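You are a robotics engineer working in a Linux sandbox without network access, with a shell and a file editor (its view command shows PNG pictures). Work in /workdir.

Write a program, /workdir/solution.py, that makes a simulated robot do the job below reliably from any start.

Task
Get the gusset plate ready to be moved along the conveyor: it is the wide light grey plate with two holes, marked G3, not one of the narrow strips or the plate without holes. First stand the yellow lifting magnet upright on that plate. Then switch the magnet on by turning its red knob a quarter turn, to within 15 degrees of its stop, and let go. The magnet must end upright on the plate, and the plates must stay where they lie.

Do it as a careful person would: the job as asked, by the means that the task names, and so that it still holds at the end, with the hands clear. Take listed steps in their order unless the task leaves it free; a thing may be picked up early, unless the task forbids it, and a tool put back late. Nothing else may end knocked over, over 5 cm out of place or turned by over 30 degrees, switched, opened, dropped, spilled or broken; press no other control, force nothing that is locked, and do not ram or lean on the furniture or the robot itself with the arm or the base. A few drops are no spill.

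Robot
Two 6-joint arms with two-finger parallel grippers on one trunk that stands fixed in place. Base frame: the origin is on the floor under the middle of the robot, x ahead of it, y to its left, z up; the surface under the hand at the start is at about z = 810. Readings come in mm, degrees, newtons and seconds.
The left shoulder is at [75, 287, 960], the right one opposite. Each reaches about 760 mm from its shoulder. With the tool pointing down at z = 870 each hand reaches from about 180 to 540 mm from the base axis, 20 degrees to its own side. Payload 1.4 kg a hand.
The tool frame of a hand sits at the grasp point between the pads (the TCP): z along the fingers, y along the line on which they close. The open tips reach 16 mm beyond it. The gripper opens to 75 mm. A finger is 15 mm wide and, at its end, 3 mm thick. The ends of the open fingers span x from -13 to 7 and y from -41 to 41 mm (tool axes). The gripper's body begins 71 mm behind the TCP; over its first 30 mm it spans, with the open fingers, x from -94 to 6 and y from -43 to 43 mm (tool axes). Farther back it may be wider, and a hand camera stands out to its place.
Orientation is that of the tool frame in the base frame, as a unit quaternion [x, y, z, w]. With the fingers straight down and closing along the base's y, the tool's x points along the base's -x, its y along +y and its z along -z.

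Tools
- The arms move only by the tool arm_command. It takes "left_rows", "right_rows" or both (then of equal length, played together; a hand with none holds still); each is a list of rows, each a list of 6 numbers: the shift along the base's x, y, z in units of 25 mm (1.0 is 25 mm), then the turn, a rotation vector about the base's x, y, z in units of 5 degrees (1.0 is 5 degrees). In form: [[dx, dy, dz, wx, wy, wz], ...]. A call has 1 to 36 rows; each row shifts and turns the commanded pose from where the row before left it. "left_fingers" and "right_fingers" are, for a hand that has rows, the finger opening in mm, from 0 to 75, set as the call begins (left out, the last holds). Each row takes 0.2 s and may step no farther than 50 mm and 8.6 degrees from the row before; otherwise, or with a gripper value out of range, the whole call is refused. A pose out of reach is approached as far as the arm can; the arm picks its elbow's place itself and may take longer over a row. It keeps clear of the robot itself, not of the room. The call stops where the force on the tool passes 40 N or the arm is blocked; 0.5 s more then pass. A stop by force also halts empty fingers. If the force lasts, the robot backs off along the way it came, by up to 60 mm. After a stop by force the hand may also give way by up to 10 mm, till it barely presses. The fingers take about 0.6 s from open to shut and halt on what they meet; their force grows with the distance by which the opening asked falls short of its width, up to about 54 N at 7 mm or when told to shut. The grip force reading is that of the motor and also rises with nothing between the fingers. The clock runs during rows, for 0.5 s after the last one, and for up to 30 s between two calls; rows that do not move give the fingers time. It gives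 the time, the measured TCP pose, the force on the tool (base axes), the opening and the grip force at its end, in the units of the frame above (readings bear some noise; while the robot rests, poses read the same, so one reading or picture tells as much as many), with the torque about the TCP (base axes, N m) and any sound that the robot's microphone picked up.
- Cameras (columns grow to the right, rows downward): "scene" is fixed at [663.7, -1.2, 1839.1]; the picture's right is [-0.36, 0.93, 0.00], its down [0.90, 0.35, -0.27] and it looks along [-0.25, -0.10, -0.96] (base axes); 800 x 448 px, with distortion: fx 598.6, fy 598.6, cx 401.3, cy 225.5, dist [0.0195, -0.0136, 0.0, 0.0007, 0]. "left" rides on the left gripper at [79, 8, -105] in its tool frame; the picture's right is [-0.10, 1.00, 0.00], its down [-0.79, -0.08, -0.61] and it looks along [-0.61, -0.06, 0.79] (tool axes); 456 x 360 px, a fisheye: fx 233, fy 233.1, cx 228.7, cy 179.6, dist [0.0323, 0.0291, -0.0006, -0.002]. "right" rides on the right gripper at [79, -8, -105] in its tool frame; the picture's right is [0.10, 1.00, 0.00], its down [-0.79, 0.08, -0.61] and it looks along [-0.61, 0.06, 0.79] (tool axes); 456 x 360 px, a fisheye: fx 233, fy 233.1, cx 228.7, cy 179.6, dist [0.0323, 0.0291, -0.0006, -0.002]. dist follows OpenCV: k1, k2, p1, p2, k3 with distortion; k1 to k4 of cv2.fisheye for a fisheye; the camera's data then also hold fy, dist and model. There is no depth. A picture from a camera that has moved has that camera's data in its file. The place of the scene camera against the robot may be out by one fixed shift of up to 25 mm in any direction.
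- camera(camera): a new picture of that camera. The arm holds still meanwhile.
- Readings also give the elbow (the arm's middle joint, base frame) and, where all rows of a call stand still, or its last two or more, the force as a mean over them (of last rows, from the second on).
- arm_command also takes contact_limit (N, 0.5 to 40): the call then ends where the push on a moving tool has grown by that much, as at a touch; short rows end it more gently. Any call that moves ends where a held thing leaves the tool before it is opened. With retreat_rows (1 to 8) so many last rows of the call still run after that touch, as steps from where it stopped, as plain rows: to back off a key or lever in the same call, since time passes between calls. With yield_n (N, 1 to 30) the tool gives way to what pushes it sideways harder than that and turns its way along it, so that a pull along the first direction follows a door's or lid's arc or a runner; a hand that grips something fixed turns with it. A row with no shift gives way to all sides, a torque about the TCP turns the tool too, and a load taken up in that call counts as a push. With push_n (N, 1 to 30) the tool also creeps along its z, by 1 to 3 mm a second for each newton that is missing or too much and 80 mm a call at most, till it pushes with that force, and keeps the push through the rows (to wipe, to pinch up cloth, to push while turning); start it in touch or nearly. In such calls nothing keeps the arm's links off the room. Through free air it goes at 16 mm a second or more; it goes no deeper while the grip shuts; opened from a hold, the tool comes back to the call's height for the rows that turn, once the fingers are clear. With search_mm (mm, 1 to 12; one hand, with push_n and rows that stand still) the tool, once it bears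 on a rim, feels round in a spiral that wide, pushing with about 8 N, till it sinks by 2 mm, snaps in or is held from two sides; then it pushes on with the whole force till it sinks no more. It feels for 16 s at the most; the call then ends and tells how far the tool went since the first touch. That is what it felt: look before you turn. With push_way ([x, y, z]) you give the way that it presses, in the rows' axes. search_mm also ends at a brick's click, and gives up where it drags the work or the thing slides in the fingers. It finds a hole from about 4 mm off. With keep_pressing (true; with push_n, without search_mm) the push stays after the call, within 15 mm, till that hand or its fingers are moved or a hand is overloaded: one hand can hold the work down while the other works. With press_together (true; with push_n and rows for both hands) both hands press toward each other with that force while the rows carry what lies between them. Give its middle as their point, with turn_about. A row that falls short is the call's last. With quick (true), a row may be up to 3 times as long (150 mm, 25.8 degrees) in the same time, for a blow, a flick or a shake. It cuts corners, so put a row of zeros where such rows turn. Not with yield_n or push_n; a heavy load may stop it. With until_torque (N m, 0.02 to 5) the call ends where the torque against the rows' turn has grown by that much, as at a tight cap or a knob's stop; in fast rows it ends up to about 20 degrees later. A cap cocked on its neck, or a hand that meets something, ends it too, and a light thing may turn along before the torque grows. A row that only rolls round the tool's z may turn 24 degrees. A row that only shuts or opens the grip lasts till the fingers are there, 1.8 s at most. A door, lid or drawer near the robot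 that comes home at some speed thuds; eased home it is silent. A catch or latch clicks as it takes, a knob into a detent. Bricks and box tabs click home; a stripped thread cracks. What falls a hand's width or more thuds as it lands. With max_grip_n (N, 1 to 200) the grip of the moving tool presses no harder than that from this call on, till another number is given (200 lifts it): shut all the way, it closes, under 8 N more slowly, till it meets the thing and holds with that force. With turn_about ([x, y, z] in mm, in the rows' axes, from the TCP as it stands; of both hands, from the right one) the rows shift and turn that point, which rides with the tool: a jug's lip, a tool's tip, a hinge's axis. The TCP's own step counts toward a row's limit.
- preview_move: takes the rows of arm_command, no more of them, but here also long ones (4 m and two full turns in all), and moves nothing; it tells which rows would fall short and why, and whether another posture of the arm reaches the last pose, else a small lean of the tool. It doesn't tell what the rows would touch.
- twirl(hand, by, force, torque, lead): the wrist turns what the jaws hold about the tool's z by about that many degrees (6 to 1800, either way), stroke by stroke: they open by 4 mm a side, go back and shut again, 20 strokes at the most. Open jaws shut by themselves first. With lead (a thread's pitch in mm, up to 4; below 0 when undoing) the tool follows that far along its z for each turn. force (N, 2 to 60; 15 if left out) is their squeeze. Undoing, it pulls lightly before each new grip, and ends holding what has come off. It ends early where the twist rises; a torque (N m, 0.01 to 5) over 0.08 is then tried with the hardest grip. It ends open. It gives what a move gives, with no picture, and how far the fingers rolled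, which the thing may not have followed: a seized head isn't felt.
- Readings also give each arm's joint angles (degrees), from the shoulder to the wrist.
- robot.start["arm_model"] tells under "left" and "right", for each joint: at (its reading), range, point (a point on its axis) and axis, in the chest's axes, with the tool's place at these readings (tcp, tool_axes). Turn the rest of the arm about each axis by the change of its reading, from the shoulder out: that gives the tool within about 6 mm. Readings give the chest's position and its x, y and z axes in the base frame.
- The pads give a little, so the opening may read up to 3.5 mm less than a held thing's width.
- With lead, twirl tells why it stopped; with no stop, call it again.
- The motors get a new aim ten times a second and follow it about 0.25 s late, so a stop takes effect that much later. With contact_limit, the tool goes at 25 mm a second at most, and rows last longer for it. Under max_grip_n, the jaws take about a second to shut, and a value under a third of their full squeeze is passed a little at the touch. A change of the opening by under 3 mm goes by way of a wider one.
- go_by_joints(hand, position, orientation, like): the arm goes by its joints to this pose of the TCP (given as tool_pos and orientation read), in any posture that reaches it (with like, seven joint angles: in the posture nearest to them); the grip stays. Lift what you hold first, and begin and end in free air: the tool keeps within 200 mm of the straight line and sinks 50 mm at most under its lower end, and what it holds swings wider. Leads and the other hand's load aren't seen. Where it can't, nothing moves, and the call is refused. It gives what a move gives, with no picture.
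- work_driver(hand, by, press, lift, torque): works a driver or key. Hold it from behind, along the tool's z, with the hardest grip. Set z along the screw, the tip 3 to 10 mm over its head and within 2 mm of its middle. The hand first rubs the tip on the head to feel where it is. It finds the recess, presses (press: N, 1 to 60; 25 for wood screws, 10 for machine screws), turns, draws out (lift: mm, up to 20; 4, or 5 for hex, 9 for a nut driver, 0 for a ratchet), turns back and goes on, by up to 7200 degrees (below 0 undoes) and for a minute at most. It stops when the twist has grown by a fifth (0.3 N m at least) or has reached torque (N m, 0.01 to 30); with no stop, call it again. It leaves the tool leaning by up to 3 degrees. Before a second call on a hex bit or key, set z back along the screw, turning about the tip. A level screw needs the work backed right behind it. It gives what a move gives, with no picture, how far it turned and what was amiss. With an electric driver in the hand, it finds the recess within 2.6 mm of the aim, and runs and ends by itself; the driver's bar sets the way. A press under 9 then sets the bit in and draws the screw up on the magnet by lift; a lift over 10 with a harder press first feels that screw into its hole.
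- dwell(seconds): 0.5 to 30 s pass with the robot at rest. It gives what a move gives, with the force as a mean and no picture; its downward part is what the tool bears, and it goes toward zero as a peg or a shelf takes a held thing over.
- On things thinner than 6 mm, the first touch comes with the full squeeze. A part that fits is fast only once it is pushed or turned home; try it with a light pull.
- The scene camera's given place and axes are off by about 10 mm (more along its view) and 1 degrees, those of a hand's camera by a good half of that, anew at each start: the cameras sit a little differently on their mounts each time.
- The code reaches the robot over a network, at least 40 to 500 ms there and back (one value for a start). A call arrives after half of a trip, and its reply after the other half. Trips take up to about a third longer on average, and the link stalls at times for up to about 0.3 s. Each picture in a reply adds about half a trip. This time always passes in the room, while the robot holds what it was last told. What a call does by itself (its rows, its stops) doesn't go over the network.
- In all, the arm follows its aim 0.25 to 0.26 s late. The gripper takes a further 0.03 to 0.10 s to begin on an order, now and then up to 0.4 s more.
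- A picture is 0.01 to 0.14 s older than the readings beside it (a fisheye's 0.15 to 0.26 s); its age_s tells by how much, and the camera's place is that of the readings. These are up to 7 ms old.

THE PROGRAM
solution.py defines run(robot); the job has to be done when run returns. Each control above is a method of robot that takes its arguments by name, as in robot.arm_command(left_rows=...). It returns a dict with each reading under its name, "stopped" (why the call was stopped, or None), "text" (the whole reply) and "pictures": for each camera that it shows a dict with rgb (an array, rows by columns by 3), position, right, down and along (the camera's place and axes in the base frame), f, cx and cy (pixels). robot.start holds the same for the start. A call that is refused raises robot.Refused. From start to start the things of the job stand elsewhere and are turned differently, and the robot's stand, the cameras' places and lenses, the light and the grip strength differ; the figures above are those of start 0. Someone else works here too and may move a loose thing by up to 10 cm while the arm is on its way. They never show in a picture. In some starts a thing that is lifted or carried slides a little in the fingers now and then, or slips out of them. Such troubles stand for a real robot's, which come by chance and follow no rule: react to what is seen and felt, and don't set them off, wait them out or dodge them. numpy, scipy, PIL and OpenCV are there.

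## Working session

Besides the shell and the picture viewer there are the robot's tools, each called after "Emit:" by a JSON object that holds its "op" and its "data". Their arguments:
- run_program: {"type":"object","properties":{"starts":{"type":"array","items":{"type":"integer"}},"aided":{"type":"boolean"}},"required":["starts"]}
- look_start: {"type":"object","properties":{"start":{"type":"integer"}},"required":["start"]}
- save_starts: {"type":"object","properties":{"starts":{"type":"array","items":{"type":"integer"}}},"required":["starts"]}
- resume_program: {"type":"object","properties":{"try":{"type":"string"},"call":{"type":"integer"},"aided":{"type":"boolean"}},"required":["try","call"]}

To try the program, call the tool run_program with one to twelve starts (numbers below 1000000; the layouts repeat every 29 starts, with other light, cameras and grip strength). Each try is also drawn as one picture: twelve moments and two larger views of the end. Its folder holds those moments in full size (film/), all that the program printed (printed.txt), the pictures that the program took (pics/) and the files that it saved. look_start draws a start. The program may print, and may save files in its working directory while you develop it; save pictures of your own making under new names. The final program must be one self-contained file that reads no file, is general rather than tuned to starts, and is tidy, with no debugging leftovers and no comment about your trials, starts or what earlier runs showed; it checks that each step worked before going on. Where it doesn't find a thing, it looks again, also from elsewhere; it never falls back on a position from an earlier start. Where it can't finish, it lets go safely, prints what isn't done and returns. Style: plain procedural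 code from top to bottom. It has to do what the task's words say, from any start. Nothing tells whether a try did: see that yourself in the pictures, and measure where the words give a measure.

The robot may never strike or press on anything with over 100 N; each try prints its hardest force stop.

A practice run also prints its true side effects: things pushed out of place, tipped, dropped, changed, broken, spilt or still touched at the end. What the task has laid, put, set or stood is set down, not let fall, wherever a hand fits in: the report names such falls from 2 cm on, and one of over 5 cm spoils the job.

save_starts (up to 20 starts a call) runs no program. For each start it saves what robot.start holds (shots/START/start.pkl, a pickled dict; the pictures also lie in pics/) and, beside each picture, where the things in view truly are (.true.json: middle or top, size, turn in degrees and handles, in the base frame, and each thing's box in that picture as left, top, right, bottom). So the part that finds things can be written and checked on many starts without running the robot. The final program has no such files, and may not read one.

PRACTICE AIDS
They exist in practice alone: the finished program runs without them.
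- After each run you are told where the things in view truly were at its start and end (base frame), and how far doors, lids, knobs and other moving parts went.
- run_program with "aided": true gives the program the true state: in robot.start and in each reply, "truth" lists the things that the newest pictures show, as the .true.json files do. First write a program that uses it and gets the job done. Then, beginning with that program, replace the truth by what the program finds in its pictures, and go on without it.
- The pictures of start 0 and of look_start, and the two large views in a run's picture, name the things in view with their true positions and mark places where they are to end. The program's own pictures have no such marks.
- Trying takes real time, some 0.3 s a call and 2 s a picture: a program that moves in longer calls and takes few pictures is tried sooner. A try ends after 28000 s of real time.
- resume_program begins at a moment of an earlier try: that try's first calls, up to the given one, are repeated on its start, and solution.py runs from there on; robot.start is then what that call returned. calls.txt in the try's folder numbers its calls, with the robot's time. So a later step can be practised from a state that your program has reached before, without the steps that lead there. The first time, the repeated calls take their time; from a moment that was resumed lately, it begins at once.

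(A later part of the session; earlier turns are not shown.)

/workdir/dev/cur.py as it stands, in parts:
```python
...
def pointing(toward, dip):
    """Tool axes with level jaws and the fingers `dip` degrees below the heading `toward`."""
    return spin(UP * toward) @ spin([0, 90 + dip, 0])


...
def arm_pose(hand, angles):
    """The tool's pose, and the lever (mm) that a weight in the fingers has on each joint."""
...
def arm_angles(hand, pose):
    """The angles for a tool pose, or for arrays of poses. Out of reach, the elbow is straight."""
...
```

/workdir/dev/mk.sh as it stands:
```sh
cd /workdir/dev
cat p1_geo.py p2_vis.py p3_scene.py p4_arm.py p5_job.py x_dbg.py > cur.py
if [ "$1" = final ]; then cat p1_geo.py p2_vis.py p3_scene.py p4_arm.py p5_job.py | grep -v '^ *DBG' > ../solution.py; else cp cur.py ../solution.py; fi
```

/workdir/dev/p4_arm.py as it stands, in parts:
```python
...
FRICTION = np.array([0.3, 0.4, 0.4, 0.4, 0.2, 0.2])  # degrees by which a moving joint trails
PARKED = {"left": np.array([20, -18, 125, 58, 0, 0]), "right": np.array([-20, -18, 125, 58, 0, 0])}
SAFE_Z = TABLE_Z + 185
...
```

```bash
cd /workdir/dev && python - <<'E'
from pl import *
for p,t,d in (([230,370,1015],20,75),([240,370,1020],20,70)):
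    print(arm_angles('left',(np.array(p,float),pointing(t,d))))
print(arm_pose('left',[22,-17,111,67,0,0]))
E
```

```text
[ 22.4 -22.7 113.9  73.8  -0.6   2.3]
[ 21.4 -25.2 114.7  70.4  -0.5   1.3]
((array([ 271.4,  385.4, 1013.7]), array([[-0.9, -0.4,  0.3],
       [-0.4,  0.9,  0.1],
       [-0.3,  0. , -0.9]])), array([   0. , -208. , -285.2,  -36.6,    0. ,    0. ]))
```

```bash
cd /workdir/dev && sed -i 's/\[20, -18, 125, 58, 0, 0\]/[21, -23, 114, 70, 0, 0]/; s/\[-20, -18, 125, 58, 0, 0\]/[-21, -23, 114, 70, 0, 0]/' p4_arm.py && sh mk.sh && grep PARKED p4_arm.py | head -1
```

```text
PARKED = {"left": np.array([21, -23, 114, 70, 0, 0]), "right": np.array([-21, -23, 114, 70, 0, 0])}
```

Emit:
{"op": "run_program", "data": {"starts": [0], "aided": true}}

```text
start 0: the program ran to its end; ended at 167 s after 98 calls; force stops 0; side effects: none; picture: runs/006_start0/film.png
truly, at the start (base frame, mm): lifting magnet middle [420.0, 21.0, 883.0], turned -159.0 degrees; two-hole gusset plate middle [559.0, -341.0, 823.0], turned 179.0 degrees; magnet knob middle [399.0, 76.0, 853.0], turned to -0.0 degrees (shut 0.0, open 90.0); narrow bright flat bar middle [574.0, 286.0, 823.0], turned 126.0 degrees
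truly, at the end (base frame, mm): lifting magnet middle [576.0, -332.0, 889.0], turned -88.0 degrees; two-hole gusset plate middle [559.0, -341.0, 823.0], turned 179.0 degrees; magnet knob middle [517.0, -333.0, 859.0], turned to 90.0 degrees (shut 0.0, open 90.0); narrow bright flat bar middle [574.0, 286.0, 823.0], turned 126.0 degrees
truly, parts that move: magnet knob turns from 0 (shut) to 90 (open) degrees: -0 at the start, -0 to 90 on the way, 90 at the end
Done: the magnet stands on plate G3 and is switched on.
```

```bash
cd /workdir && cat runs/006_start0/dbg.txt
```

```text
  3.8 follow left 14 err [-1.4 2.2 -0.1] [ 0.6 -0.2 0.2 -0.1 0. 0.4] load 0.0 F [2.5, -0.8, 1.7] w 75.2
  3.8 mount left (array([ 2. , 9.4, -0.3]), np.float64(0.5422507781289763)) (array([ 1.7, 9.9, -0.8]), np.float64(0.6495184163200892))
  7.9 follow right 14 err [-0.7 -1.7 1.4] [-0.7 -0. -0.3 0.3 0.3 -0.4] load 0.0 F [2.3, 0.3, 2.3] w 74.8
  7.9 mount right (array([-2.1, 1. , -0.4]), np.float64(0.5343092416802538)) (array([-2.6, 0.8, 0.1]), np.float64(0.6582234342202471))
  7.9 plate score 0.96 [ 543.3 -351.6 179.6 0.9]
  7.9 survey [402.7 17.3 820. ] 112 [ 543.3 -351.6 826. ] shift [0. 0. 0.] on False
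  7.9 plan left (180, 56, 0) [402.7 17.3 820. ] 112 -> [420. 20. 820.] 180 plate [ 543.3 -351.6 826. ] cost 3.8 rest 3.7
 15.0 follow left 18 err [-1.4 0.3 1.4] [-0.1 -0.2 -0.2 0.5 -0. 0. ] load 0.0 F [1.1, 0.6, 0.3] w 75.2
 15.0 look [422.6 11. 885.6] yaw 111 tilt 2 knob 1 fit 0.002 tcp in M [ 99.6 20.3 187. ] | true [420.0, 21.0, 883.0] 111.0 0 -0.0
 18.6 follow left 8 err [ 1.9 -1.3 -0.5] [ 0.1 0.3 -0.1 -0.4 -0.2 -0.1] load 0.0 F [-4.4, 3.4, -1.9] w 75.2
 18.6 look [421.6 13.5 884.4] yaw 111 tilt 2 knob 0 fit 0.001 tcp in M [ 17.1 -1. 143.6] | true [420.0, 21.0, 883.0] 111.0 0 -0.0
 20.7 follow left 4 err [ 1. -2.1 1.1] [-0.1 -0. -0.1 -0.4 -0. 0.2] load 0.0 F [0.0, 0.5, 1.5] w 75.2
 21.9 follow left 2 err [ 0.6 1.5 -1.6] [ 0.1 0.1 0.2 -0.1 0.2 0. ] load 0.0 F [-1.6, 0.8, 1.7] w 75.2
 21.9 look [421.9 16.1 884.5] yaw 111 tilt 2 knob -0 fit 0.001 tcp in M [ 0. 0.2 107.2] | true [420.0, 21.0, 883.0] 111.0 0 -0.0
 24.0 fingers left 0.0 15.3 54.0 [420.0, 18.2, 927.6]
 26.2 follow left 7 err [0.8 0.1 2.4] [ 0.1 -0.3 -0. -0.1 0. -0.2] load 11.0 F [0.0, -0.7, -8.6] w 15.3
 27.6 follow left 3 err [-11.9 9.6 -16.9] [-0. 1. 1. 2.7 0.5 0.3] load 11.0 F [-2.7, 0.2, -17.6] w 15.4
 29.0 follow left 3 err [-1.6 3.3 -5.6] [ 0.1 0.7 -0.2 1. 0.4 0.1] load 11.0 F [-5.4, 3.6, -17.0] w 15.4
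 29.0 look [425.2 10.8 904.9] yaw 111 tilt 11 knob -1 fit 0.003 tcp in M [ 3.5 2. 109.6] | true [421.0, 17.0, 899.0] 111.0 10 -0.0
 31.7 follow left 7 err [-4.7 -2.6 6.2] [-1.7 0. -1.6 2.3 2.7 1.1] load 11.0 F [-6.2, 6.2, -15.7] w 15.4
 33.8 follow left 7 err [-1.4 -9.8 5.1] [-1.9 1.4 -3. 1.6 2.7 0.6] load 11.0 F [-5.6, 8.0, -16.2] w 15.4
 33.8 look [453.2 4.1 916.1] yaw 178 tilt 14 knob -0 fit 0.003 tcp in M [ 4.1 -0. 110.1] | true [450.0, 9.0, 913.0] 179.0 15 0.0
 36.8 follow left 8 err [ 9.2 -2.4 12. ] [ 0.1 0.6 -3.1 1.1 1.4 0.2] load 11.0 F [-2.1, 3.7, -9.2] w 15.4
 39.0 follow left 7 err [ 7.6 3. -6. ] [ 0.4 0.5 1.1 -2.3 1.3 -0.3] load 0.0 F [-0.1, 3.2, -1.2] w 15.1
 40.3 follow left 3 err [7. 2.1 0. ] [ 0.4 0.2 0.3 -1.5 1.2 0.1] load 0.0 F [4.0, -1.7, 2.9] w 15.1
 41.6 follow left 3 err [-0.2 0.9 6.5] [-0.4 -0.6 -0.2 0.5 1.3 0.1] load 0.0 F [1.8, -1.1, 7.2] w 15.1
 43.0 fingers left 75.0 74.7 0.0 [456.9, -3.7, 914.7]
 45.1 follow left 6 err [-0.6 -2. -5.7] [-0. 0.8 -0.1 -0.1 -0.7 0.3] load 0.0 F [1.1, 1.3, -3.5] w 74.7
 46.5 follow left 3 err [ 1.5 -2. 7. ] [-0.1 -0.3 -0.8 0. 0.2 -0.1] load 0.0 F [-3.2, 4.4, -3.0] w 74.7
 51.5 follow left 21 err [-0. -3. 4.4] [-0.8 -0.4 -0.7 0.7 0.4 -1.4] load 0.0 F [2.9, -0.5, 1.9] w 74.7
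 51.5 plate score 0.96 [ 543.2 -351.6 179.5 0.9]
 51.5 survey [443.9 6. 820. ] -178 [ 543.2 -351.6 826. ] shift [0. 0. 0.] on False
 51.5 plan right (180, 56, 0) [443.9 6. 820. ] -178 -> [ 543.2 -351.6 826. ] 180 plate [ 543.2 -351.6 826. ] cost 0.0 rest 0.0
 58.5 follow right 19 err [ 0.9 3. -1.6] [ 0.1 0.3 0.1 -0.8 0.1 -0.3] load 0.0 F [-4.3, -7.9, -4.0] w 74.8
 58.5 look [467.2 12.4 879.8] yaw -180 tilt 2 knob 0 fit 0.002 tcp in M [111.9 1.3 187.1] | true [461.0, 11.0, 883.0] -179.0 0 0.0
 62.3 follow right 8 err [-0.4 -0.1 2.2] [ 0.2 -0.5 0.4 -0.3 -0.5 0.3] load 0.0 F [-6.7, -5.5, -2.0] w 74.8
 62.3 look [466.6 11.3 880.9] yaw 180 tilt 2 knob 0 fit 0.001 tcp in M [ 22.8 -1.7 143.3] | true [461.0, 11.0, 883.0] -179.0 0 0.0
 64.6 follow right 4 err [ 0.9 -2. -4.2] [-0.3 0.6 -0.3 0.3 0.2 0. ] load 0.0 F [-6.2, -4.6, -1.8] w 74.8
 65.8 follow right 2 err [ 1.4 1.8 -2.3] [-0. 0.5 -0.2 -0.4 0.3 -0.2] load 0.0 F [1.7, 0.9, -0.2] w 74.8
 66.9 follow right 2 err [-1.2 -0.4 -4.7] [-0. 0.4 0.2 0. 0.3 -0.2] load 0.0 F [2.4, 1.0, 0.2] w 74.8
 68.0 follow right 2 err [0.7 0.6 1.5] [-0. 0.4 -1.1 0.8 0.1 -0.2] load 0.0 F [0.2, -0.8, -1.6] w 74.8
 68.0 look [464.8 12.9 882.2] yaw -180 tilt 2 knob 1 fit 0.000 tcp in M [ -1.5 1. 109.2] | true [461.0, 11.0, 883.0] -179.0 0 0.0
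 70.0 fingers right 0.0 15.4 54.0 [466.5, 11.4, 929.8]
 72.2 follow right 7 err [ 0.2 -1.6 3.1] [-0.2 -0.2 -0.4 0.7 0.1 0.1] load 11.0 F [-0.6, -1.6, -14.7] w 15.4
 73.6 follow right 3 err [-12.4 -6.9 -7.1] [ 0.1 -0.2 1. 2.6 0.6 0. ] load 11.0 F [-5.9, -6.7, -14.8] w 15.5
 75.1 follow right 3 err [-0.8 1.9 0.2] [ 0. 1.1 -2.1 1.8 0.5 0.2] load 11.0 F [7.8, 7.5, -8.4] w 15.5
 75.1 look [471.1 16.6 908.1] yaw 180 tilt 8 knob 0 fit 0.003 tcp in M [ -1.4 0.6 113.3] | true [466.0, 15.0, 906.0] -178.0 8 0.0
 78.2 follow right 8 err [ -3.3 -0.8 -14. ] [-0.1 1.3 0.5 0.4 0.5 0.8] load 11.0 F [6.7, 2.6, -9.6] w 15.5
 80.6 follow right 8 err [-7.4 -1.2 -5.9] [-0.4 -0.3 1.1 0.7 0.9 0.6] load 11.0 F [-2.6, 0.1, -16.1] w 15.5
 82.9 follow right 8 err [-0.7 2.7 7.8] [-0.2 -0.8 -0.4 0.5 1.3 1.3] load 11.0 F [-2.6, 1.1, -13.2] w 15.5
 82.9 plate score 0.82 [ 542.2 -351.2 179.4 1.3]
 82.9 look [ 572. -335.4 921.8] yaw 179 tilt 10 knob -0 fit 0.003 tcp in M [ -1. 0.8 113.5] | true [566.0, -338.0, 923.0] -179.0 10 -0.0
 86.7 follow right 9 err [5. 1.4 7.4] [-0. -0. -1.1 -0. 0.7 0.1] load 11.0 F [-3.1, -0.8, -10.5] w 15.5
 88.8 follow right 7 err [ 5.5 2.8 -5.9] [ 0.2 0.4 1.2 -2.8 0.5 -0.3] load 0.0 F [-3.1, 3.5, -3.6] w 15.5
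 90.2 follow right 3 err [6.1 3.1 3.3] [ 0.2 -0. -0. -1.5 0.6 0.1] load 0.0 F [0.8, 0.1, 0.3] w 15.4
 91.5 follow right 3 err [ 0.4 -0.2 7.5] [-0. -0.7 -0.4 0.4 0.1 0. ] load 0.0 F [4.1, 0.7, 5.8] w 15.4
 92.9 fingers right 75.0 74.8 0.0 [588.8, -339.2, 934.3]
 94.9 follow right 6 err [2.6 0.4 0.4] [ 0.1 0.4 -0.5 -0.1 -0. 0.4] load 0.0 F [3.3, 0.4, 0.2] w 74.8
 98.0 follow right 12 err [ 0.5 -0.4 4.2] [ 0.1 -0.1 -0.9 0.5 -0.1 -0.4] load 0.0 F [1.8, 0.3, 2.3] w 74.8
 98.0 plate score 0.94 [ 543.2 -351.2 179.5 0.9]
 98.0 survey [ 560.4 -345.6 826. ] -178 [ 543.2 -351.2 826. ] shift [0. 0. 0.] on True
102.6 follow right 10 err [-2.7 2.8 -0.6] [ 0.6 -0.3 0.1 0.8 -0.5 0.2] load 0.0 F [0.4, -0.8, 2.5] w 74.8
104.3 follow right 5 err [-0.9 1.4 -1.3] [ 0.2 -0.2 0.5 -0.4 0.1 -0.1] load 0.0 F [2.9, 0.8, 3.2] w 74.8
104.3 look [ 585.4 -332.6 882.6] yaw -178 tilt 2 knob -0 fit 0.004 tcp in M [188.2 11.3 132.3] | true [575.0, -332.0, 889.0] -178.0 0 0.0
107.1 follow right 4 err [-2.4 0.8 -4.8] [ 0.1 -0.2 1. -0.4 -0. 0.1] load 0.0 F [0.4, 0.4, -2.3] w 74.8
109.9 follow right 10 err [0.9 0.4 4.2] [ 0. -0. -0.9 0.5 0.2 -0.1] load 0.0 F [0.8, 0.6, -1.3] w 74.8
109.9 plate score 0.94 [ 568.2 -336.5 179.6 0.9]
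109.9 survey [ 585.3 -330.8 826. ] -178 [ 568.2 -336.5 826. ] shift [24.9 14.9 0. ] on True
114.4 follow right 10 err [0.3 1.2 1.5] [ 0.2 -0. -0.3 0.2 0. 0. ] load 0.0 F [-3.1, 0.0, -0.2] w 74.8
116.2 follow right 5 err [ 0.7 -1.3 3.4] [-0.2 -0.1 -0.7 0.7 -0. -0.1] load 0.0 F [-1.4, 0.6, 2.0] w 74.8
116.2 look [ 584.5 -332.4 882.9] yaw -179 tilt 2 knob -0 fit 0.003 tcp in M [160.5 0.8 136.4] | true [575.0, -332.0, 889.0] -178.0 0 0.0
118.5 fingers right 58.0 58.0 0.0 [424.4, -338.7, 954.6]
120.8 follow right 8 err [2.3 0.3 0.6] [-0. 0.3 -0.5 0.2 0.1 0.3] load 0.0 F [-5.9, -0.8, 0.0] w 58.0
120.8 look [ 583.6 -332.4 887.5] yaw -178 tilt 1 knob -0 fit 0.010 tcp in M [94.9 -2.9 47.8] | true [575.0, -332.0, 889.0] -178.0 0 0.0
122.8 follow right 3 err [ 0.4 -0.7 1.2] [-0.1 -0.1 -0.1 0.2 0. -0.1] load 0.0 F [-3.5, 0.7, 2.4] w 58.0
122.8 look [ 580.7 -334.1 887.1] yaw -178 tilt 2 knob -0 fit 0.015 tcp in M [66.9 -1. 36.7] | true [575.0, -332.0, 889.0] -178.0 0 0.0
124.5 follow right 2 err [ 2. -0.2 0.9] [-0. 0.2 -0.2 -0.3 0.1 -0.5] load 0.0 F [1.9, 0.7, 0.2] w 58.0
125.7 follow right 2 err [-1.7 -0.4 -2.4] [-0. 0.2 0.1 0.2 -0.1 0.1] load 0.0 F [3.7, 1.1, -1.1] w 58.0
126.8 follow right 2 err [-0.2 0.1 -1.3] [ 0. 0.2 0.2 -0.3 -0.1 0. ] load 0.0 F [1.8, -0.1, 0.2] w 58.0
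126.8 look [ 581.1 -333.5 886.9] yaw -178 tilt 1 knob 0 fit 0.051 tcp in M [70.4 -0.9 33.2] | true [575.0, -332.0, 889.0] -178.0 0 0.0
130.2 fingers right 0.0 44.2 16.3 [510.8, -335.4, 856.9]
132.9 follow right 7 err [-0.1 0.4 0.3] [ 0.1 -0.1 0.1 -0.1 -0.4 0.4] load 0.0 F [-3.8, 1.8, 0.2] w 44.2
134.4 fingers right 58.0 58.1 0.0 [510.8, -334.1, 857.1]
134.4 look [ 581.1 -331.7 886.9] yaw -178 tilt 2 knob 31 fit 0.021 tcp in M [70.3 0.3 33.1] | true [575.0, -332.0, 889.0] -178.0 0 30.5
136.2 follow right 2 err [ 0.2 -0.9 0.6] [-0.3 -0.1 0.2 -0.5 0.5 0.5] load 0.0 F [-3.7, 2.1, -0.3] w 58.1
136.2 look [ 581. -333. 886.8] yaw -178 tilt 2 knob 30 fit 0.013 tcp in M [69.8 0.5 36. ] | true [575.0, -332.0, 889.0] -178.0 0 30.5
139.0 fingers right 0.0 44.3 16.0 [510.4, -334.6, 858.9]
141.4 follow right 8 err [-0.2 -1.7 0.6] [-0.2 -0.1 -0. 0.1 -0.1 0.3] load 0.0 F [-6.4, 2.7, -0.4] w 44.3
143.0 fingers right 58.0 58.5 0.2 [510.1, -335.8, 859.6]
143.0 look [ 581.1 -332.3 887.5] yaw -178 tilt 2 knob 61 fit 0.014 tcp in M [71. 1.9 34.9] | true [575.0, -332.0, 889.0] -178.0 0 60.8
147.2 follow right 14 err [ 0.8 0.5 -0.8] [-0.3 0.1 -0.2 0.2 0.9 -0.1] load 0.0 F [4.5, 0.5, -0.1] w 58.5
147.2 look [ 582.1 -331.9 885.9] yaw -178 tilt 2 knob 60 fit 0.013 tcp in M [105.3 -1.2 53.1] | true [575.0, -332.0, 889.0] -178.0 0 60.8
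149.4 follow right 4 err [-1.1 1.5 0.7] [ 0.3 -0.3 0.4 -0.2 -0.2 -0.1] load 0.0 F [-2.0, -0.8, 1.7] w 58.5
149.4 look [ 580.6 -332. 886.8] yaw -178 tilt 2 knob 61 fit 0.013 tcp in M [76.7 -2.6 34.6] | true [575.0, -332.0, 889.0] -178.0 0 60.8
154.2 fingers right 0.0 12.0 22.2 [504.4, -332.9, 857.7]
156.6 !! None ['heard: click']
156.6 follow right 8 err [-0.2 -1.9 0.3] [ 0.5 -0.2 0.3 -0.3 -1.7 -0.5] load 0.0 F [-2.8, 3.2, 0.3] w 12.1
157.7 fingers right 58.0 58.1 0.1 [504.4, -331.8, 858.7]
157.7 look [ 581.7 -332.7 886.4] yaw -178 tilt 2 knob 90 fit 0.016 tcp in M [77.2 -2.7 35. ] | true [576.0, -332.0, 889.0] -178.0 0 90.0
160.2 follow right 6 err [ 2.6 -3.1 -2.5] [-0.4 0.7 -0. -1. -0.1 0. ] load 0.0 F [3.5, 0.3, -0.2] w 58.1
161.3 fingers right 75.0 75.0 0.1 [458.8, -339.2, 911.1]
161.3 look [ 583.3 -332.5 885.1] yaw -179 tilt 2 knob 91 fit 0.004 tcp in M [124.5 3.1 89.4] | true [576.0, -332.0, 889.0] -178.0 0 90.0
163.8 follow right 6 err [-0. 1.1 -0.8] [ 0.2 -0.1 0.3 -0.4 -0.1 0. ] load 0.0 F [-0.1, 0.7, -1.9] w 75.0
166.6 follow right 10 err [-0.7 -0.6 3.8] [-0.2 -0.3 -0.6 0.5 0. -0.2] load 0.0 F [1.2, -0.1, 1.2] w 75.0
166.6 plate score 0.94 [ 568.2 -336.7 179.6 0.9]
166.6 survey [ 585.7 -330.3 826. ] -178 [ 568.2 -336.7 826. ] shift [24.9 14.9 0. ] on True
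```

View /workdir/runs/006_start0/film.png

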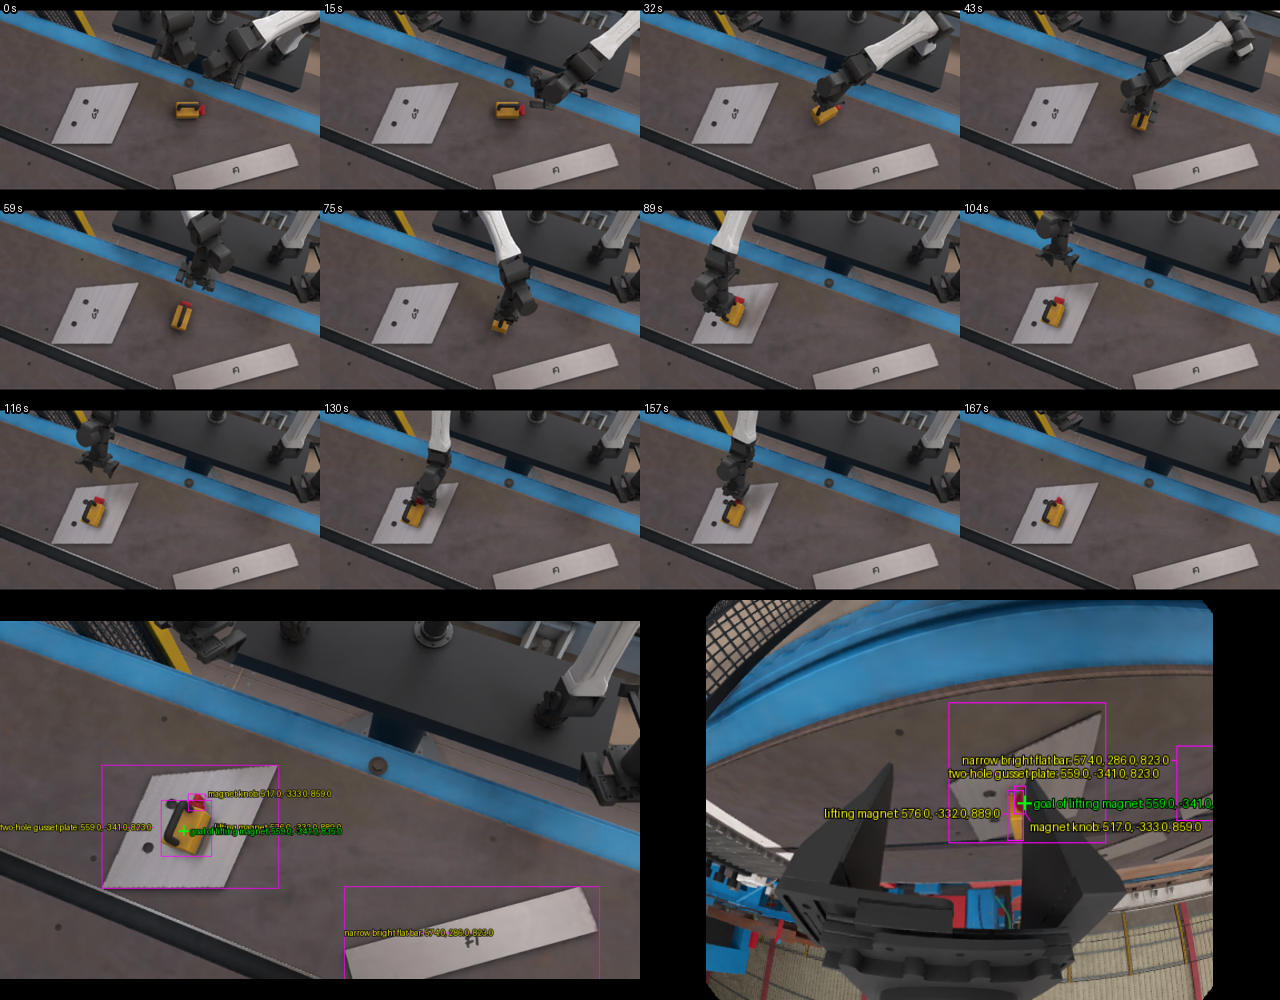

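Emit:
{"op": "run_program", "data": {"starts": [1,2,3,4,5,16,17,20], "aided": true}}

```text
start 1: the program ran to its end; ended at 528 s after 340 calls; force stops 2, the hardest at 40 N; side effects: none; picture: runs/007_start1/film.png
truly, at the start (base frame, mm): lifting magnet middle [505.0, 146.0, 883.0], turned -116.0 degrees; two-hole gusset plate middle [577.0, -140.0, 823.0], turned -96.0 degrees; magnet knob middle [452.0, 171.0, 853.0], turned to 0.0 degrees (shut 0.0, open 90.0); narrow bright flat bar middle [674.0, 336.0, 823.0], turned 126.0 degrees
truly, at the end (base frame, mm): lifting magnet middle [522.0, 155.0, 883.0], turned -122.0 degrees; two-hole gusset plate middle [577.0, -140.0, 823.0], turned -96.0 degrees; magnet knob middle [472.0, 186.0, 853.0], turned to 0.0 degrees (shut 0.0, open 90.0); narrow bright flat bar middle [674.0, 336.0, 823.0], turned 126.0 degrees
truly, parts that move: magnet knob turns from 0 (shut) to 90 (open) degrees: 0 at the start, 0 to 0 on the way, 0 at the end
Not done: the magnet is not on the plate and not switched on.

start 2: the program ran to its end; ended at 219 s after 148 calls; force stops 2, the hardest at 40 N; side effects: none; picture: runs/007_start2/film.png
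truly, at the start (base frame, mm): lifting magnet middle [529.0, 36.0, 883.0], turned 119.0 degrees; two-hole gusset plate middle [618.0, -283.0, 823.0], turned 151.0 degrees; magnet knob middle [580.0, 64.0, 853.0], turned to -0.0 degrees (shut 0.0, open 90.0)
truly, at the end (base frame, mm): lifting magnet middle [625.0, -279.0, 889.0], turned -77.0 degrees; two-hole gusset plate middle [618.0, -283.0, 823.0], turned 151.0 degrees; magnet knob middle [568.0, -292.0, 859.0], turned to 90.0 degrees (shut 0.0, open 90.0)
truly, parts that move: magnet knob turns from 0 (shut) to 90 (open) degrees: -0 at the start, -0 to 90 on the way, 90 at the end
Done: the magnet stands on plate G3 and is switched on.

start 3: the program ran to its end; ended at 153 s after 90 calls; force stops 0; side effects: none; picture: runs/007_start3/film.png
truly, at the start (base frame, mm): lifting magnet middle [549.0, 111.0, 883.0], turned 179.0 degrees; two-hole gusset plate middle [600.0, -193.0, 823.0], turned 93.0 degrees; magnet knob middle [550.0, 170.0, 853.0], turned to -0.0 degrees (shut 0.0, open 90.0); narrow bright flat bar middle [674.0, 286.0, 823.0], turned 126.0 degrees
truly, at the end (base frame, mm): lifting magnet middle [604.0, -177.0, 889.0], turned -113.0 degrees; two-hole gusset plate middle [600.0, -193.0, 823.0], turned 93.0 degrees; magnet knob middle [550.0, -154.0, 859.0], turned to 90.0 degrees (shut 0.0, open 90.0)
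truly, parts that move: magnet knob turns from 0 (shut) to 90 (open) degrees: -0 at the start, -0 to 90 on the way, 90 at the end
Done: the magnet stands on plate G3 and is switched on.

start 4: the program ran to its end; ended at 306 s after 195 calls; force stops 1, the hardest at 40 N; side effects: none; picture: runs/007_start4/film.png
truly, at the start (base frame, mm): lifting magnet middle [419.0, 94.0, 883.0], turned -112.0 degrees; two-hole gusset plate middle [509.0, -248.0, 823.0], turned 3.0 degrees; magnet knob middle [364.0, 116.0, 853.0], turned to 0.0 degrees (shut 0.0, open 90.0); narrow bright flat bar middle [624.0, 286.0, 823.0], turned 126.0 degrees
truly, at the end (base frame, mm): lifting magnet middle [534.0, -234.0, 889.0], turned -75.0 degrees; two-hole gusset plate middle [509.0, -248.0, 823.0], turned 3.0 degrees; magnet knob middle [478.0, -249.0, 859.0], turned to 90.0 degrees (shut 0.0, open 90.0); narrow bright flat bar middle [624.0, 286.0, 823.0], turned 126.0 degrees
truly, parts that move: magnet knob turns from 0 (shut) to 90 (open) degrees: 0 at the start, 0 to 90 on the way, 90 at the end
Done: the magnet stands on plate G3 and is switched on.

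start 5: the program ran to its end; ended at 488 s after 300 calls; force stops 1, the hardest at 40 N; side effects: none; picture: runs/007_start5/film.png
truly, at the start (base frame, mm): lifting magnet middle [533.0, 120.0, 883.0], turned -156.0 degrees; two-hole gusset plate middle [566.0, -136.0, 823.0], turned 2.0 degrees; magnet knob middle [510.0, 174.0, 853.0], turned to 0.0 degrees (shut 0.0, open 90.0); narrow bright flat bar middle [674.0, 336.0, 823.0], turned 126.0 degrees
truly, at the end (base frame, mm): lifting magnet middle [576.0, -161.0, 889.0], turned -134.0 degrees; two-hole gusset plate middle [566.0, -136.0, 823.0], turned 2.0 degrees; magnet knob middle [534.0, -120.0, 859.0], turned to 90.0 degrees (shut 0.0, open 90.0)
truly, parts that move: magnet knob turns from 0 (shut) to 90 (open) degrees: 0 at the start, 0 to 90 on the way, 90 at the end
Done: the magnet stands on plate G3 and is switched on.

start 16: the program ran to its end; ended at 380 s after 214 calls; force stops 2, the hardest at 40 N; side effects: none; picture: runs/007_start16/film.png
truly, at the start (base frame, mm): lifting magnet middle [489.0, 183.0, 883.0], turned -133.0 degrees; two-hole gusset plate middle [680.0, -207.0, 823.0], turned -95.0 degrees; magnet knob middle [447.0, 222.0, 853.0], turned to -0.0 degrees (shut 0.0, open 90.0); narrow bright flat bar middle [674.0, 286.0, 823.0], turned 126.0 degrees
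truly, at the end (base frame, mm): lifting magnet middle [703.0, -210.0, 889.0], turned -74.0 degrees; two-hole gusset plate middle [680.0, -207.0, 823.0], turned -96.0 degrees; magnet knob middle [647.0, -226.0, 859.0], turned to 89.9 degrees (shut 0.0, open 90.0)
truly, parts that move: magnet knob turns from 0 (shut) to 90 (open) degrees: -0 at the start, -0 to 90 on the way, 89.9 at the end
Done: the magnet stands on plate G3 and is switched on.

start 17: the program ran to its end; ended at 538 s after 339 calls; force stops 2, the hardest at 40 N; side effects: none; picture: runs/007_start17/film.png
truly, at the start (base frame, mm): lifting magnet middle [484.0, -58.0, 883.0], turned 165.0 degrees; two-hole gusset plate middle [719.0, -230.0, 823.0], turned -77.0 degrees; magnet knob middle [499.0, -1.0, 853.0], turned to -0.0 degrees (shut 0.0, open 90.0); narrow bright flat bar middle [674.0, 286.0, 823.0], turned 126.0 degrees
truly, at the end (base frame, mm): lifting magnet middle [601.0, -90.0, 883.0], turned -79.0 degrees; two-hole gusset plate middle [719.0, -230.0, 823.0], turned -77.0 degrees; magnet knob middle [544.0, -100.0, 853.0], turned to 0.0 degrees (shut 0.0, open 90.0); narrow bright flat bar middle [674.0, 286.0, 823.0], turned 126.0 degrees
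truly, parts that move: magnet knob turns from 0 (shut) to 90 (open) degrees: -0 at the start, -0 to -0 on the way, 0 at the end
Not done: the magnet is not on the plate and not switched on.

start 20: the program ran to its end; ended at 362 s after 186 calls; force stops 1, the hardest at 40 N; side effects: none; picture: runs/007_start20/film.png
truly, at the start (base frame, mm): lifting magnet middle [543.0, 176.0, 883.0], turned 143.0 degrees; two-hole gusset plate middle [713.0, -161.0, 823.0], turned -91.0 degrees; magnet knob middle [578.0, 222.0, 853.0], turned to -0.0 degrees (shut 0.0, open 90.0); narrow bright flat bar middle [674.0, 336.0, 823.0], turned 126.0 degrees
truly, at the end (base frame, mm): lifting magnet middle [760.0, -160.0, 889.0], turned -76.0 degrees; two-hole gusset plate middle [713.0, -161.0, 823.0], turned -91.0 degrees; magnet knob middle [704.0, -174.0, 859.0], turned to 0.0 degrees (shut 0.0, open 90.0)
truly, parts that move: magnet knob turns from 0 (shut) to 90 (open) degrees: -0 at the start, -0 to -0 on the way, 0 at the end
Done: the magnet stands on plate G3 and is switched on.
```

```bash
cd /workdir; grep -v 'plate score' runs/007_start1/dbg.txt | cut -c1-190 | head -70; for s in 2 4 5 16 17 20; do echo == $s; grep -A1 '!!' runs/007_start$s/dbg.txt | cut -c1-330 | head -14; done
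```

```text
  2.4 follow left 7 err [-0.3 1.4 -0.3] [ 0.1 -0.1 0.2 -0.2 0.5 -0.3] load 0.0 F [1.6, -1.7, 2.4] w 74.9
  2.4 mount left (array([-8.5, 0.7, -0.9]), np.float64(0.5875826128081728)) (array([-8.9, 0.4, -0.7]), np.float64(0.7028724436019854))
  4.9 follow right 7 err [-1.9 0. 1.2] [-0. -0.4 0.4 0.1 0. -0. ] load 0.0 F [-5.6, -0.3, -2.7] w 74.9
  7.8 follow right 11 err [ 1.9 0.3 -1.8] [ 0.4 0.3 0.3 -0.5 -0.3 0.6] load 0.0 F [5.1, 0.1, 3.6] w 74.9
  7.8 mount right (array([-8.6, 2.1, 2.1]), np.float64(0.6149986917988769)) (array([-8.6, 2.2, 1.6]), np.float64(0.6704221698516936))
  7.8 survey [488.7 148.9 820. ] 155 [ 561.3 -134.2 826. ] shift [0. 0. 0.] on False
  7.8 plan left (180, 32, 0) [488.7 148.9 820. ] 155 -> [ 561.3 -134.2 826. ] 135 plate [ 561.3 -134.2 826. ] cost 1.7 rest 0.0
 13.6 follow left 13 err [-0.6 0.2 -0.9] [-0. 0.1 -0.2 0.5 0. 0.3] load 0.0 F [0.5, 0.0, 2.2] w 74.9
 13.6 look [505.6 144.9 860.5] yaw 152 tilt 3 knob 5 fit 0.001 tcp in M [125.4 8.7 199.3] | true [505.0, 146.0, 883.0] 154.0 0 0.0
 17.1 follow left 9 err [-0.9 -1.1 -1.7] [-0.1 0.1 0.5 -0.7 -0.1 0.2] load 0.0 F [-2.5, 1.5, 0.9] w 74.9
 17.1 look [509.5 145.6 867.5] yaw 152 tilt 3 knob 0 fit 0.001 tcp in M [ 38.9 4. 119.3] | true [505.0, 146.0, 883.0] 154.0 0 0.0
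 18.6 follow left 2 err [ 3.7 -0.5 3.3] [ 0.1 0.2 -0.6 -0.3 -0.1 0.2] load 0.0 F [-2.1, -0.2, -2.6] w 74.9
 18.6 look [509.4 148.4 867.4] yaw 153 tilt 3 knob 0 fit 0.001 tcp in M [ 31.4 1. 131.8] | true [505.0, 146.0, 883.0] 154.0 0 0.0
 20.6 follow left 4 err [ 1.6 -1.3 2.8] [-0.1 -0. -0.5 0.3 -0.1 0.5] load 0.0 F [-3.9, 1.3, 0.5] w 74.9
 21.6 follow left 2 err [ 3.3 -0.3 3.2] [ 0.1 0.1 -0.3 -0.5 -0.1 -0.1] load 0.0 F [3.2, -1.3, 0.3] w 74.9
 22.7 follow left 2 err [-0.9 -0.8 -1.8] [-0.1 0.1 0.2 -0.2 0.1 -0. ] load 0.0 F [1.4, 0.0, 2.5] w 74.9
 22.7 look [509.6 147.1 870.1] yaw 153 tilt 3 knob 0 fit 0.002 tcp in M [ 1.8 0.1 104.5] | true [505.0, 146.0, 883.0] 154.0 0 0.0
 24.4 follow left 2 err [-1.1 -0.6 -3.3] [-0.2 0.3 0.3 -0.2 0.5 -0.2] load 0.0 F [5.4, -0.4, -1.1] w 74.9
 25.5 follow left 2 err [1.1 1.1 0.1] [ 0. 0.1 -0.1 -0. 0.4 -0.2] load 0.0 F [-0.6, -0.2, -2.3] w 74.9
 25.5 look [510.5 149.1 870.2] yaw 153 tilt 3 knob 0 fit 0.002 tcp in M [ 0.4 0.9 109.1] | true [505.0, 146.0, 883.0] 154.0 0 0.0
 27.2 fingers left 0.0 15.9 50.0 [512.3, 148.6, 916.6]
 29.3 follow left 7 err [-3.2 0.5 2.4] [ 0. -0.6 -0.8 2.7 -0.1 -0.1] load 11.0 F [3.3, -1.6, -9.6] w 15.9
 30.6 follow left 3 err [-17.7 4.9 -23.2] [-0.1 0.7 0.2 5.6 0.4 -0.1] load 11.0 F [4.4, -1.7, -11.2] w 15.9
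 31.8 follow left 3 err [ -8.2 1.2 -13.7] [-0.1 0.7 0. 2.6 0. 0.1] load 11.0 F [-1.2, -0.3, -18.0] w 15.9
 33.6 !! stopped in row 3 (left hand): the arm was blocked; the commanded pose is now the measured one ['stops so far: 1', 'stopped in row 3 (left hand): the arm was blocked; the commanded p
 33.6 follow left 3 err [-14.2 6.9 -22.3] [ 0. 1. -0.4 5.7 0.8 0.2] load 11.0 F [0.5, 0.4, -1.5] w 15.4
 34.7 !! None ['stops so far: 1']
 34.7 follow left 2 err [ 0.3 -0.1 -0.4] [-0. 0.1 -0. -0.1 0. -0. ] load 11.0 F [1.7, 0.4, -0.7] w 15.8
 36.7 !! None ['stops so far: 1']
 36.7 follow left 7 err [ 8.9 -2.6 -5.1] [ 0.1 1.8 0.4 -4. -0.3 -0.1] load 0.0 F [-8.1, 2.0, 7.6] w 15.8
 38.0 !! None ['stops so far: 1']
 38.0 follow left 3 err [ 6.7 -3.1 6.8] [-0.1 0.1 -0. -2.4 -0.1 -0.2] load 0.0 F [-5.6, 1.7, 11.3] w 15.8
 39.2 !! None ['stops so far: 1']
 39.2 fingers left 75.0 75.2 0.1 [497.6, 154.9, 878.0]
 41.1 !! None ['stops so far: 1']
 41.1 follow left 6 err [-2.4 -0.1 -5. ] [-0.2 0.4 0.3 0.2 0.3 -0.3] load 0.0 F [3.1, -0.9, -0.3] w 75.2
 42.8 !! None ['stops so far: 1']
 42.8 follow left 5 err [-1.6 0.6 -3.1] [-0. 0.4 -0.3 0.9 0.1 0. ] load 0.0 F [-1.3, -0.6, -3.5] w 75.2
 45.9 !! None ['stops so far: 1']
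 45.9 follow left 12 err [-3.5 -0.7 1.8] [ 0.4 -0.4 -0.2 0.9 -0.3 0.3] load 0.0 F [2.8, -0.5, 1.1] w 75.2
 45.9 survey [491.5 150.3 820. ] 155 [ 561.3 -134.1 826. ] shift [0. 0. 0.] on False
 45.9 plan left (180, 32, 0) [491.5 150.3 820. ] 155 -> [ 561.3 -134.1 826. ] 135 plate [ 561.3 -134.1 826. ] cost 1.7 rest 0.0
 51.3 !! None ['stops so far: 1']
 51.3 follow left 14 err [-3.5 -1.7 0.8] [-0.4 -0.4 -0.2 1.2 0.2 -0.5] load 0.0 F [0.7, 1.2, 2.7] w 75.2
 51.3 look [508.3 146.4 860.3] yaw 152 tilt 3 knob 5 fit 0.001 tcp in M [126.9 11.9 201.2] | true [507.0, 147.0, 883.0] 154.0 0 0.0
 54.9 !! None ['stops so far: 1']
 54.9 follow left 9 err [-2.6 -1.6 -1.2] [-0.4 -0.3 0.7 -0.4 0.4 -0.1] load 0.0 F [-3.3, 1.3, -0.6] w 75.2
 54.9 look [512.2 146.8 867.3] yaw 152 tilt 3 knob 0 fit 0.001 tcp in M [ 40.4 5. 119.7] | true [507.0, 147.0, 883.0] 154.0 0 0.0
 56.4 !! None ['stops so far: 1']
 56.4 follow left 2 err [ 1.4 -1.2 1.8] [-0. -0. 0.3 -1.1 -0.3 0.1] load 0.0 F [-6.2, 1.5, -2.1] w 75.2
 56.4 look [512.9 149.5 868.2] yaw 152 tilt 3 knob 0 fit 0.001 tcp in M [ 33.7 3.1 129.3] | true [507.0, 147.0, 883.0] 154.0 0 0.0
 58.4 !! None ['stops so far: 1']
 58.4 follow left 4 err [-0.7 -3.1 0.3] [-0.3 0.1 -0.2 0.3 -0.4 0.5] load 0.0 F [-4.1, 1.7, 1.2] w 75.2
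 59.5 !! None ['stops so far: 1']
 59.5 follow left 2 err [ 0.7 -0.4 0.7] [-0. 0. -0.1 -0.1 -0. -0. ] load 0.0 F [0.8, -0.2, -0.1] w 75.2
 59.5 look [513.2 150.8 870.3] yaw 153 tilt 3 knob 0 fit 0.002 tcp in M [ -0.4 1.5 107.7] | true [507.0, 147.0, 883.0] 154.0 0 0.0
 61.2 !! None ['stops so far: 1']
 61.2 fingers left 0.0 15.7 50.5 [515.6, 149.7, 914.8]
 63.3 !! None ['stops so far: 1']
 63.3 follow left 7 err [-0.1 -0.5 2.2] [-0. -0.1 -1. 1.9 -0. -0.2] load 11.0 F [-0.1, -0.5, -10.7] w 15.7
 64.6 !! None ['stops so far: 1']
 64.6 follow left 3 err [-16.3 4.9 -22.9] [ 0.1 0.7 0.6 4.6 -0.2 0.2] load 11.0 F [-0.1, -1.3, -18.0] w 15.7
 66.3 !! stopped in row 3 (left hand): the arm was blocked; the commanded pose is now the measured one ['stops so far: 2', 'stopped in row 3 (left hand): the arm was blocked; the commanded p
 66.3 follow left 3 err [-18.1 5.9 -25.5] [-0. 0.8 0.5 5.3 0.4 0. ] load 11.0 F [0.2, -0.8, -0.1] w 15.7
 67.4 !! None ['stops so far: 2']
 67.4 follow left 2 err [ 0. -0.1 -0.2] [-0. 0. 0. -0. 0. -0.] load 11.0 F [1.0, -0.2, 0.5] w 15.7
 69.5 !! None ['stops so far: 2']
 69.5 follow left 7 err [ 9.2 -3.6 -2.8] [-0. 1.6 0.1 -3.7 -0.2 -0.2] load 0.0 F [-6.6, 2.4, 13.2] w 15.7
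 70.7 !! None ['stops so far: 2']
 70.7 follow left 3 err [11.4 -2.9 6.1] [ 0.1 0.8 -0.4 -3.4 -0.2 -0.1] load 0.0 F [-5.7, 1.8, 12.1] w 15.7
== 2
 31.1 !! stopped in row 7 (left hand): the arm was blocked; the commanded pose is now the measured one ['stops so far: 1', 'stopped in row 7 (left hand): the arm was blocked; the commanded pose is now the measured one']
 31.1 follow left 7 err [-15.5 11.3 -28.3] [ 1.1 2.5 -2.2 8.5 -2.1 -2.6] load 11.0 F [-1.3, 0.7, 0.7] w 15.6
 32.1 !! None ['stops so far: 1']
 32.1 follow left 2 err [ 0. -0. -0.1] [ 0. 0. 0. -0. 0. 0.] load 11.0 F [-0.8, -0.3, 1.3] w 15.5
 34.3 !! None ['stops so far: 1']
 34.3 follow left 7 err [ 3.9 -3.2 -2.8] [-0. 0.9 -0.5 -0.9 -0.2 0.2] load 0.0 F [-6.0, 3.0, 11.0] w 15.5
 35.5 !! None ['stops so far: 1']
 35.5 follow left 3 err [11.6 -6.6 7. ] [-0. 0.6 -0.9 -2.7 0.1 0. ] load 0.0 F [-9.1, 4.4, 9.6] w 15.5
 36.8 !! None ['stops so far: 1']
 36.8 fingers left 75.0 74.6 0.1 [526.6, 26.4, 903.6]
 38.6 !! None ['stops so far: 1']
 38.6 follow left 6 err [-11.1 17.8 -40.8] [1. 2.7 2.3 1.9 0.3 0.3] load 0.0 F [4.8, -3.3, -0.1] w 75.0
 40.2 !! None ['stops so far: 1']
 40.2 follow left 5 err [-5.8 3.3 -8.4] [ 0.1 -0.1 1.3 0.5 -0.2 -0.2] load 0.0 F [-1.9, 2.7, -4.8] w 75.0
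== 4
 43.2 !! stopped in row 3 (right hand): the arm was blocked; the commanded pose is now the measured one ['stops so far: 1', 'stopped in row 3 (right hand): the arm was blocked; the commanded pose is now the measured one']
 43.2 follow right 3 err [-12.2 -8.6 -28.8] [-0.1 1.9 0.6 3.3 1.9 -0.4] load 11.0 F [-2.1, -0.5, -3.6] w 14.9
 44.3 !! None ['stops so far: 1']
 44.3 follow right 2 err [-0.1 -0.1 0. ] [ 0. -0.1 0.2 -0.1 -0.1 0. ] load 11.0 F [0.2, -1.1, -3.6] w 15.2
 46.3 !! None ['stops so far: 1']
 46.3 follow right 7 err [-0.8 0.4 -3.8] [ 0.1 0.8 -0.7 0.7 -0.1 -0. ] load 0.0 F [-2.6, -2.0, 7.1] w 15.2
 47.5 !! None ['stops so far: 1']
 47.5 follow right 3 err [ 0.4 -0.1 6.8] [ 0.3 -0.1 -1.3 1.3 -1.1 -0. ] load 0.0 F [-3.0, -0.7, 12.0] w 15.2
 48.8 !! None ['stops so far: 1']
 48.8 fingers right 75.0 75.1 0.0 [402.3, 112.6, 922.5]
 50.6 !! None ['stops so far: 1']
 50.6 follow right 6 err [ -6. -8.9 -25.1] [-0.2 1. 2.6 0.3 0.8 -0.5] load 0.0 F [0.7, 0.0, -1.5] w 75.2
 52.1 !! None ['stops so far: 1']
 52.1 follow right 4 err [ 0.5 -0.1 6.1] [-0. -0.2 -0.9 0.6 -0.1 -0. ] load 0.0 F [-5.7, -9.7, -5.3] w 75.2
== 5
 30.1 !! stopped in row 9 (left hand): the arm was blocked; the commanded pose is now the measured one ['stops so far: 1', 'stopped in row 9 (left hand): the arm was blocked; the commanded pose is now the measured one']
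 30.1 follow left 9 err [-17.6 14.2 -22.4] [-0.4 0.4 -0.9 8.9 2.1 3.5] load 11.0 F [0.2, 0.1, -2.8] w 15.6
 31.1 !! None ['stops so far: 1']
 31.1 follow left 2 err [ 3.5 -1.6 1.6] [ 0.1 0.2 -0. -1.2 -0.2 0. ] load 11.0 F [0.9, 0.1, -1.4] w 15.8
 33.1 !! None ['stops so far: 1']
 33.1 follow left 7 err [ 3.3 -5.4 -4.1] [-0.1 1.3 -0.7 -1.2 -0.6 -0.3] load 0.0 F [-6.0, 4.0, 11.4] w 15.8
 34.4 !! None ['stops so far: 1']
 34.4 follow left 3 err [ 8.3 -6.9 6.9] [-0. 0.7 -1.3 -1.9 -0.6 -0.1] load 0.0 F [-5.5, 4.0, 12.4] w 15.8
 36.0 !! None ['stops so far: 1']
 36.0 fingers left 75.0 74.9 0.0 [537.2, -15.0, 886.8]
 37.8 !! None ['stops so far: 1']
 37.8 follow left 6 err [ -4.9 -0.2 -20.6] [-0.4 1.8 0.5 0.3 0.6 0.1] load 0.0 F [4.8, -2.3, 0.1] w 74.9
 39.5 !! None ['stops so far: 1']
 39.5 follow left 5 err [-3.1 2.6 -6.5] [ 0.1 -0.3 1.5 -0.3 -0.1 0.2] load 0.0 F [-4.9, 1.6, -4.8] w 74.9
== 16
 73.8 !! stopped in row 3 (right hand): the arm was blocked; the commanded pose is now the measured one ['stops so far: 1', 'stopped in row 3 (right hand): the arm was blocked; the commanded pose is now the measured one']
 73.8 follow right 3 err [-17.9 -14. -26.8] [-0.2 0.8 0.6 6. 1.3 0.1] load 11.0 F [-1.3, -1.2, -0.4] w 15.1
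 75.0 !! None ['stops so far: 1']
 75.0 follow right 2 err [ 0.1 -0. -0.1] [-0. 0. -0. -0. 0. -0.] load 11.0 F [0.0, -0.8, -0.2] w 15.0
 77.1 !! None ['stops so far: 1']
 77.1 follow right 7 err [ 0.6 0.4 -3.6] [ 0.3 2.5 -4.2 3.1 -1.2 -0.4] load 0.0 F [-7.2, -6.2, 11.5] w 15.0
 78.6 !! None ['stops so far: 1']
 78.6 follow right 3 err [5.6 2.8 7.6] [-0. 0.5 -1.8 -0.1 -0.5 -0.1] load 0.0 F [-7.0, -6.0, 10.3] w 15.0
 80.0 !! stopped in row 1 (right hand): the force on the tool passed its limit at 40 N (the readings are from after the stop); the commanded pose is now the measured one ['stops so far: 2, the hardest at 40 N', 'stopped in row 1 (right hand): the force on the tool passed its limit at 40 N (the readings are from after the stop); 
 80.0 fingers right 75.0 75.1 0.1 [532.2, 75.4, 888.0]
 81.9 !! None ['stops so far: 2, the hardest at 40 N']
 81.9 follow right 6 err [ -2.1 1.5 -11. ] [ 0.2 1.1 0.1 -0.1 0.2 -0.1] load 0.0 F [1.7, 2.4, -0.4] w 75.1
 83.9 !! None ['stops so far: 2, the hardest at 40 N']
 83.9 follow right 6 err [-0.3 1.1 13. ] [ 0.1 -0.4 -2.2 1.5 -0. 0.2] load 0.0 F [1.4, 1.9, 1.8] w 75.1
== 17
 26.2 !! stopped in row 3 (left hand): the arm was blocked; the commanded pose is now the measured one ['stops so far: 1', 'stopped in row 3 (left hand): the arm was blocked; the commanded pose is now the measured one']
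 26.2 follow left 3 err [-10.5 14.1 -27.6] [-0. 1.4 0.7 4.1 1.9 -0.4] load 11.0 F [-0.9, 0.7, -0.8] w 14.8
 27.2 !! None ['stops so far: 1']
 27.2 follow left 2 err [0.3 0.3 0.4] [ 0.1 0. -0.1 0.1 -0. 0. ] load 11.0 F [3.3, -2.5, 0.2] w 14.9
 29.2 !! None ['stops so far: 1']
 29.2 follow left 7 err [-0.5 -0.7 -3.5] [ 0. 0.8 -0.7 0.7 -0.4 -0.1] load 0.0 F [-5.2, 4.8, 10.3] w 14.9
 30.4 !! None ['stops so far: 1']
 30.4 follow left 3 err [ 3.8 -6.5 6.7] [ 0.1 0.3 -1. -1. -1.2 -0.9] load 0.0 F [-4.0, 5.0, 12.0] w 14.9
 31.6 !! None ['stops so far: 1']
 31.6 fingers left 75.0 74.2 0.0 [490.9, -59.7, 914.8]
 33.4 !! None ['stops so far: 1']
 33.4 follow left 6 err [-17.1 12.2 -43.2] [-0. 2.3 3. 2.3 0.6 0.2] load 0.0 F [-0.2, -0.8, -1.7] w 74.9
 35.0 !! None ['stops so far: 1']
 35.0 follow left 5 err [-3. 3.1 5.3] [ 0.1 -1. 0.3 0.6 0.2 0.1] load 0.0 F [-6.4, 3.4, -4.1] w 74.9
== 20
 39.7 !! stopped in row 1 (left hand): the held thing left the tool; the commanded pose is now the measured one ['stopped in row 1 (left hand): the held thing left the tool; the commanded pose is now the measured one']
 39.7 follow left 5 err [10.6 2.4 51.7] [ 0. -3.1 -3.8 0.3 2.7 -0. ] load 11.0 F [-2.2, 3.0, -1.1] w 0.0
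--
127.6 !! stopped in row 3 (right hand): the arm was blocked; the commanded pose is now the measured one ['stops so far: 1', 'stopped in row 3 (right hand): the arm was blocked; the commanded pose is now the measured one']
127.6 follow right 3 err [ -8.4 -11.5 -27. ] [ 0.2 1. 0.3 4.6 -3.3 0.5] load 11.0 F [-2.7, 0.0, -2.7] w 15.5
128.9 !! None ['stops so far: 1']
128.9 follow right 2 err [ 0.1 0.1 -0.3] [ 0. 0.2 -0.3 0.4 0. -0.3] load 11.0 F [0.0, 0.8, -1.8] w 16.0
131.1 !! None ['stops so far: 1']
131.1 follow right 7 err [ 1. 4.2 -4.2] [-0.3 1.6 -1.2 -0.6 2.3 1.5] load 0.0 F [-7.7, -6.0, 10.4] w 16.0
132.6 !! None ['stops so far: 1']
132.6 follow right 3 err [4.7 5.3 7.2] [-0.1 0.4 -1. -1.5 1.3 0.4] load 0.0 F [-3.6, -3.7, 10.7] w 16.0
134.1 !! stopped in row 1 (right hand): the force on the tool passed its limit at 40 N (the readings are from after the stop); the commanded pose is now the measured one ['stops so far: 2, the hardest at 40 N', 'stopped in row 1 (right hand): the force on the tool passed its limit at 40 N (the readings are from after the stop); 
134.1 fingers right 75.0 45.3 0.1 [538.9, 51.3, 905.4]
135.9 !! None ['stops so far: 2, the hardest at 40 N']
```

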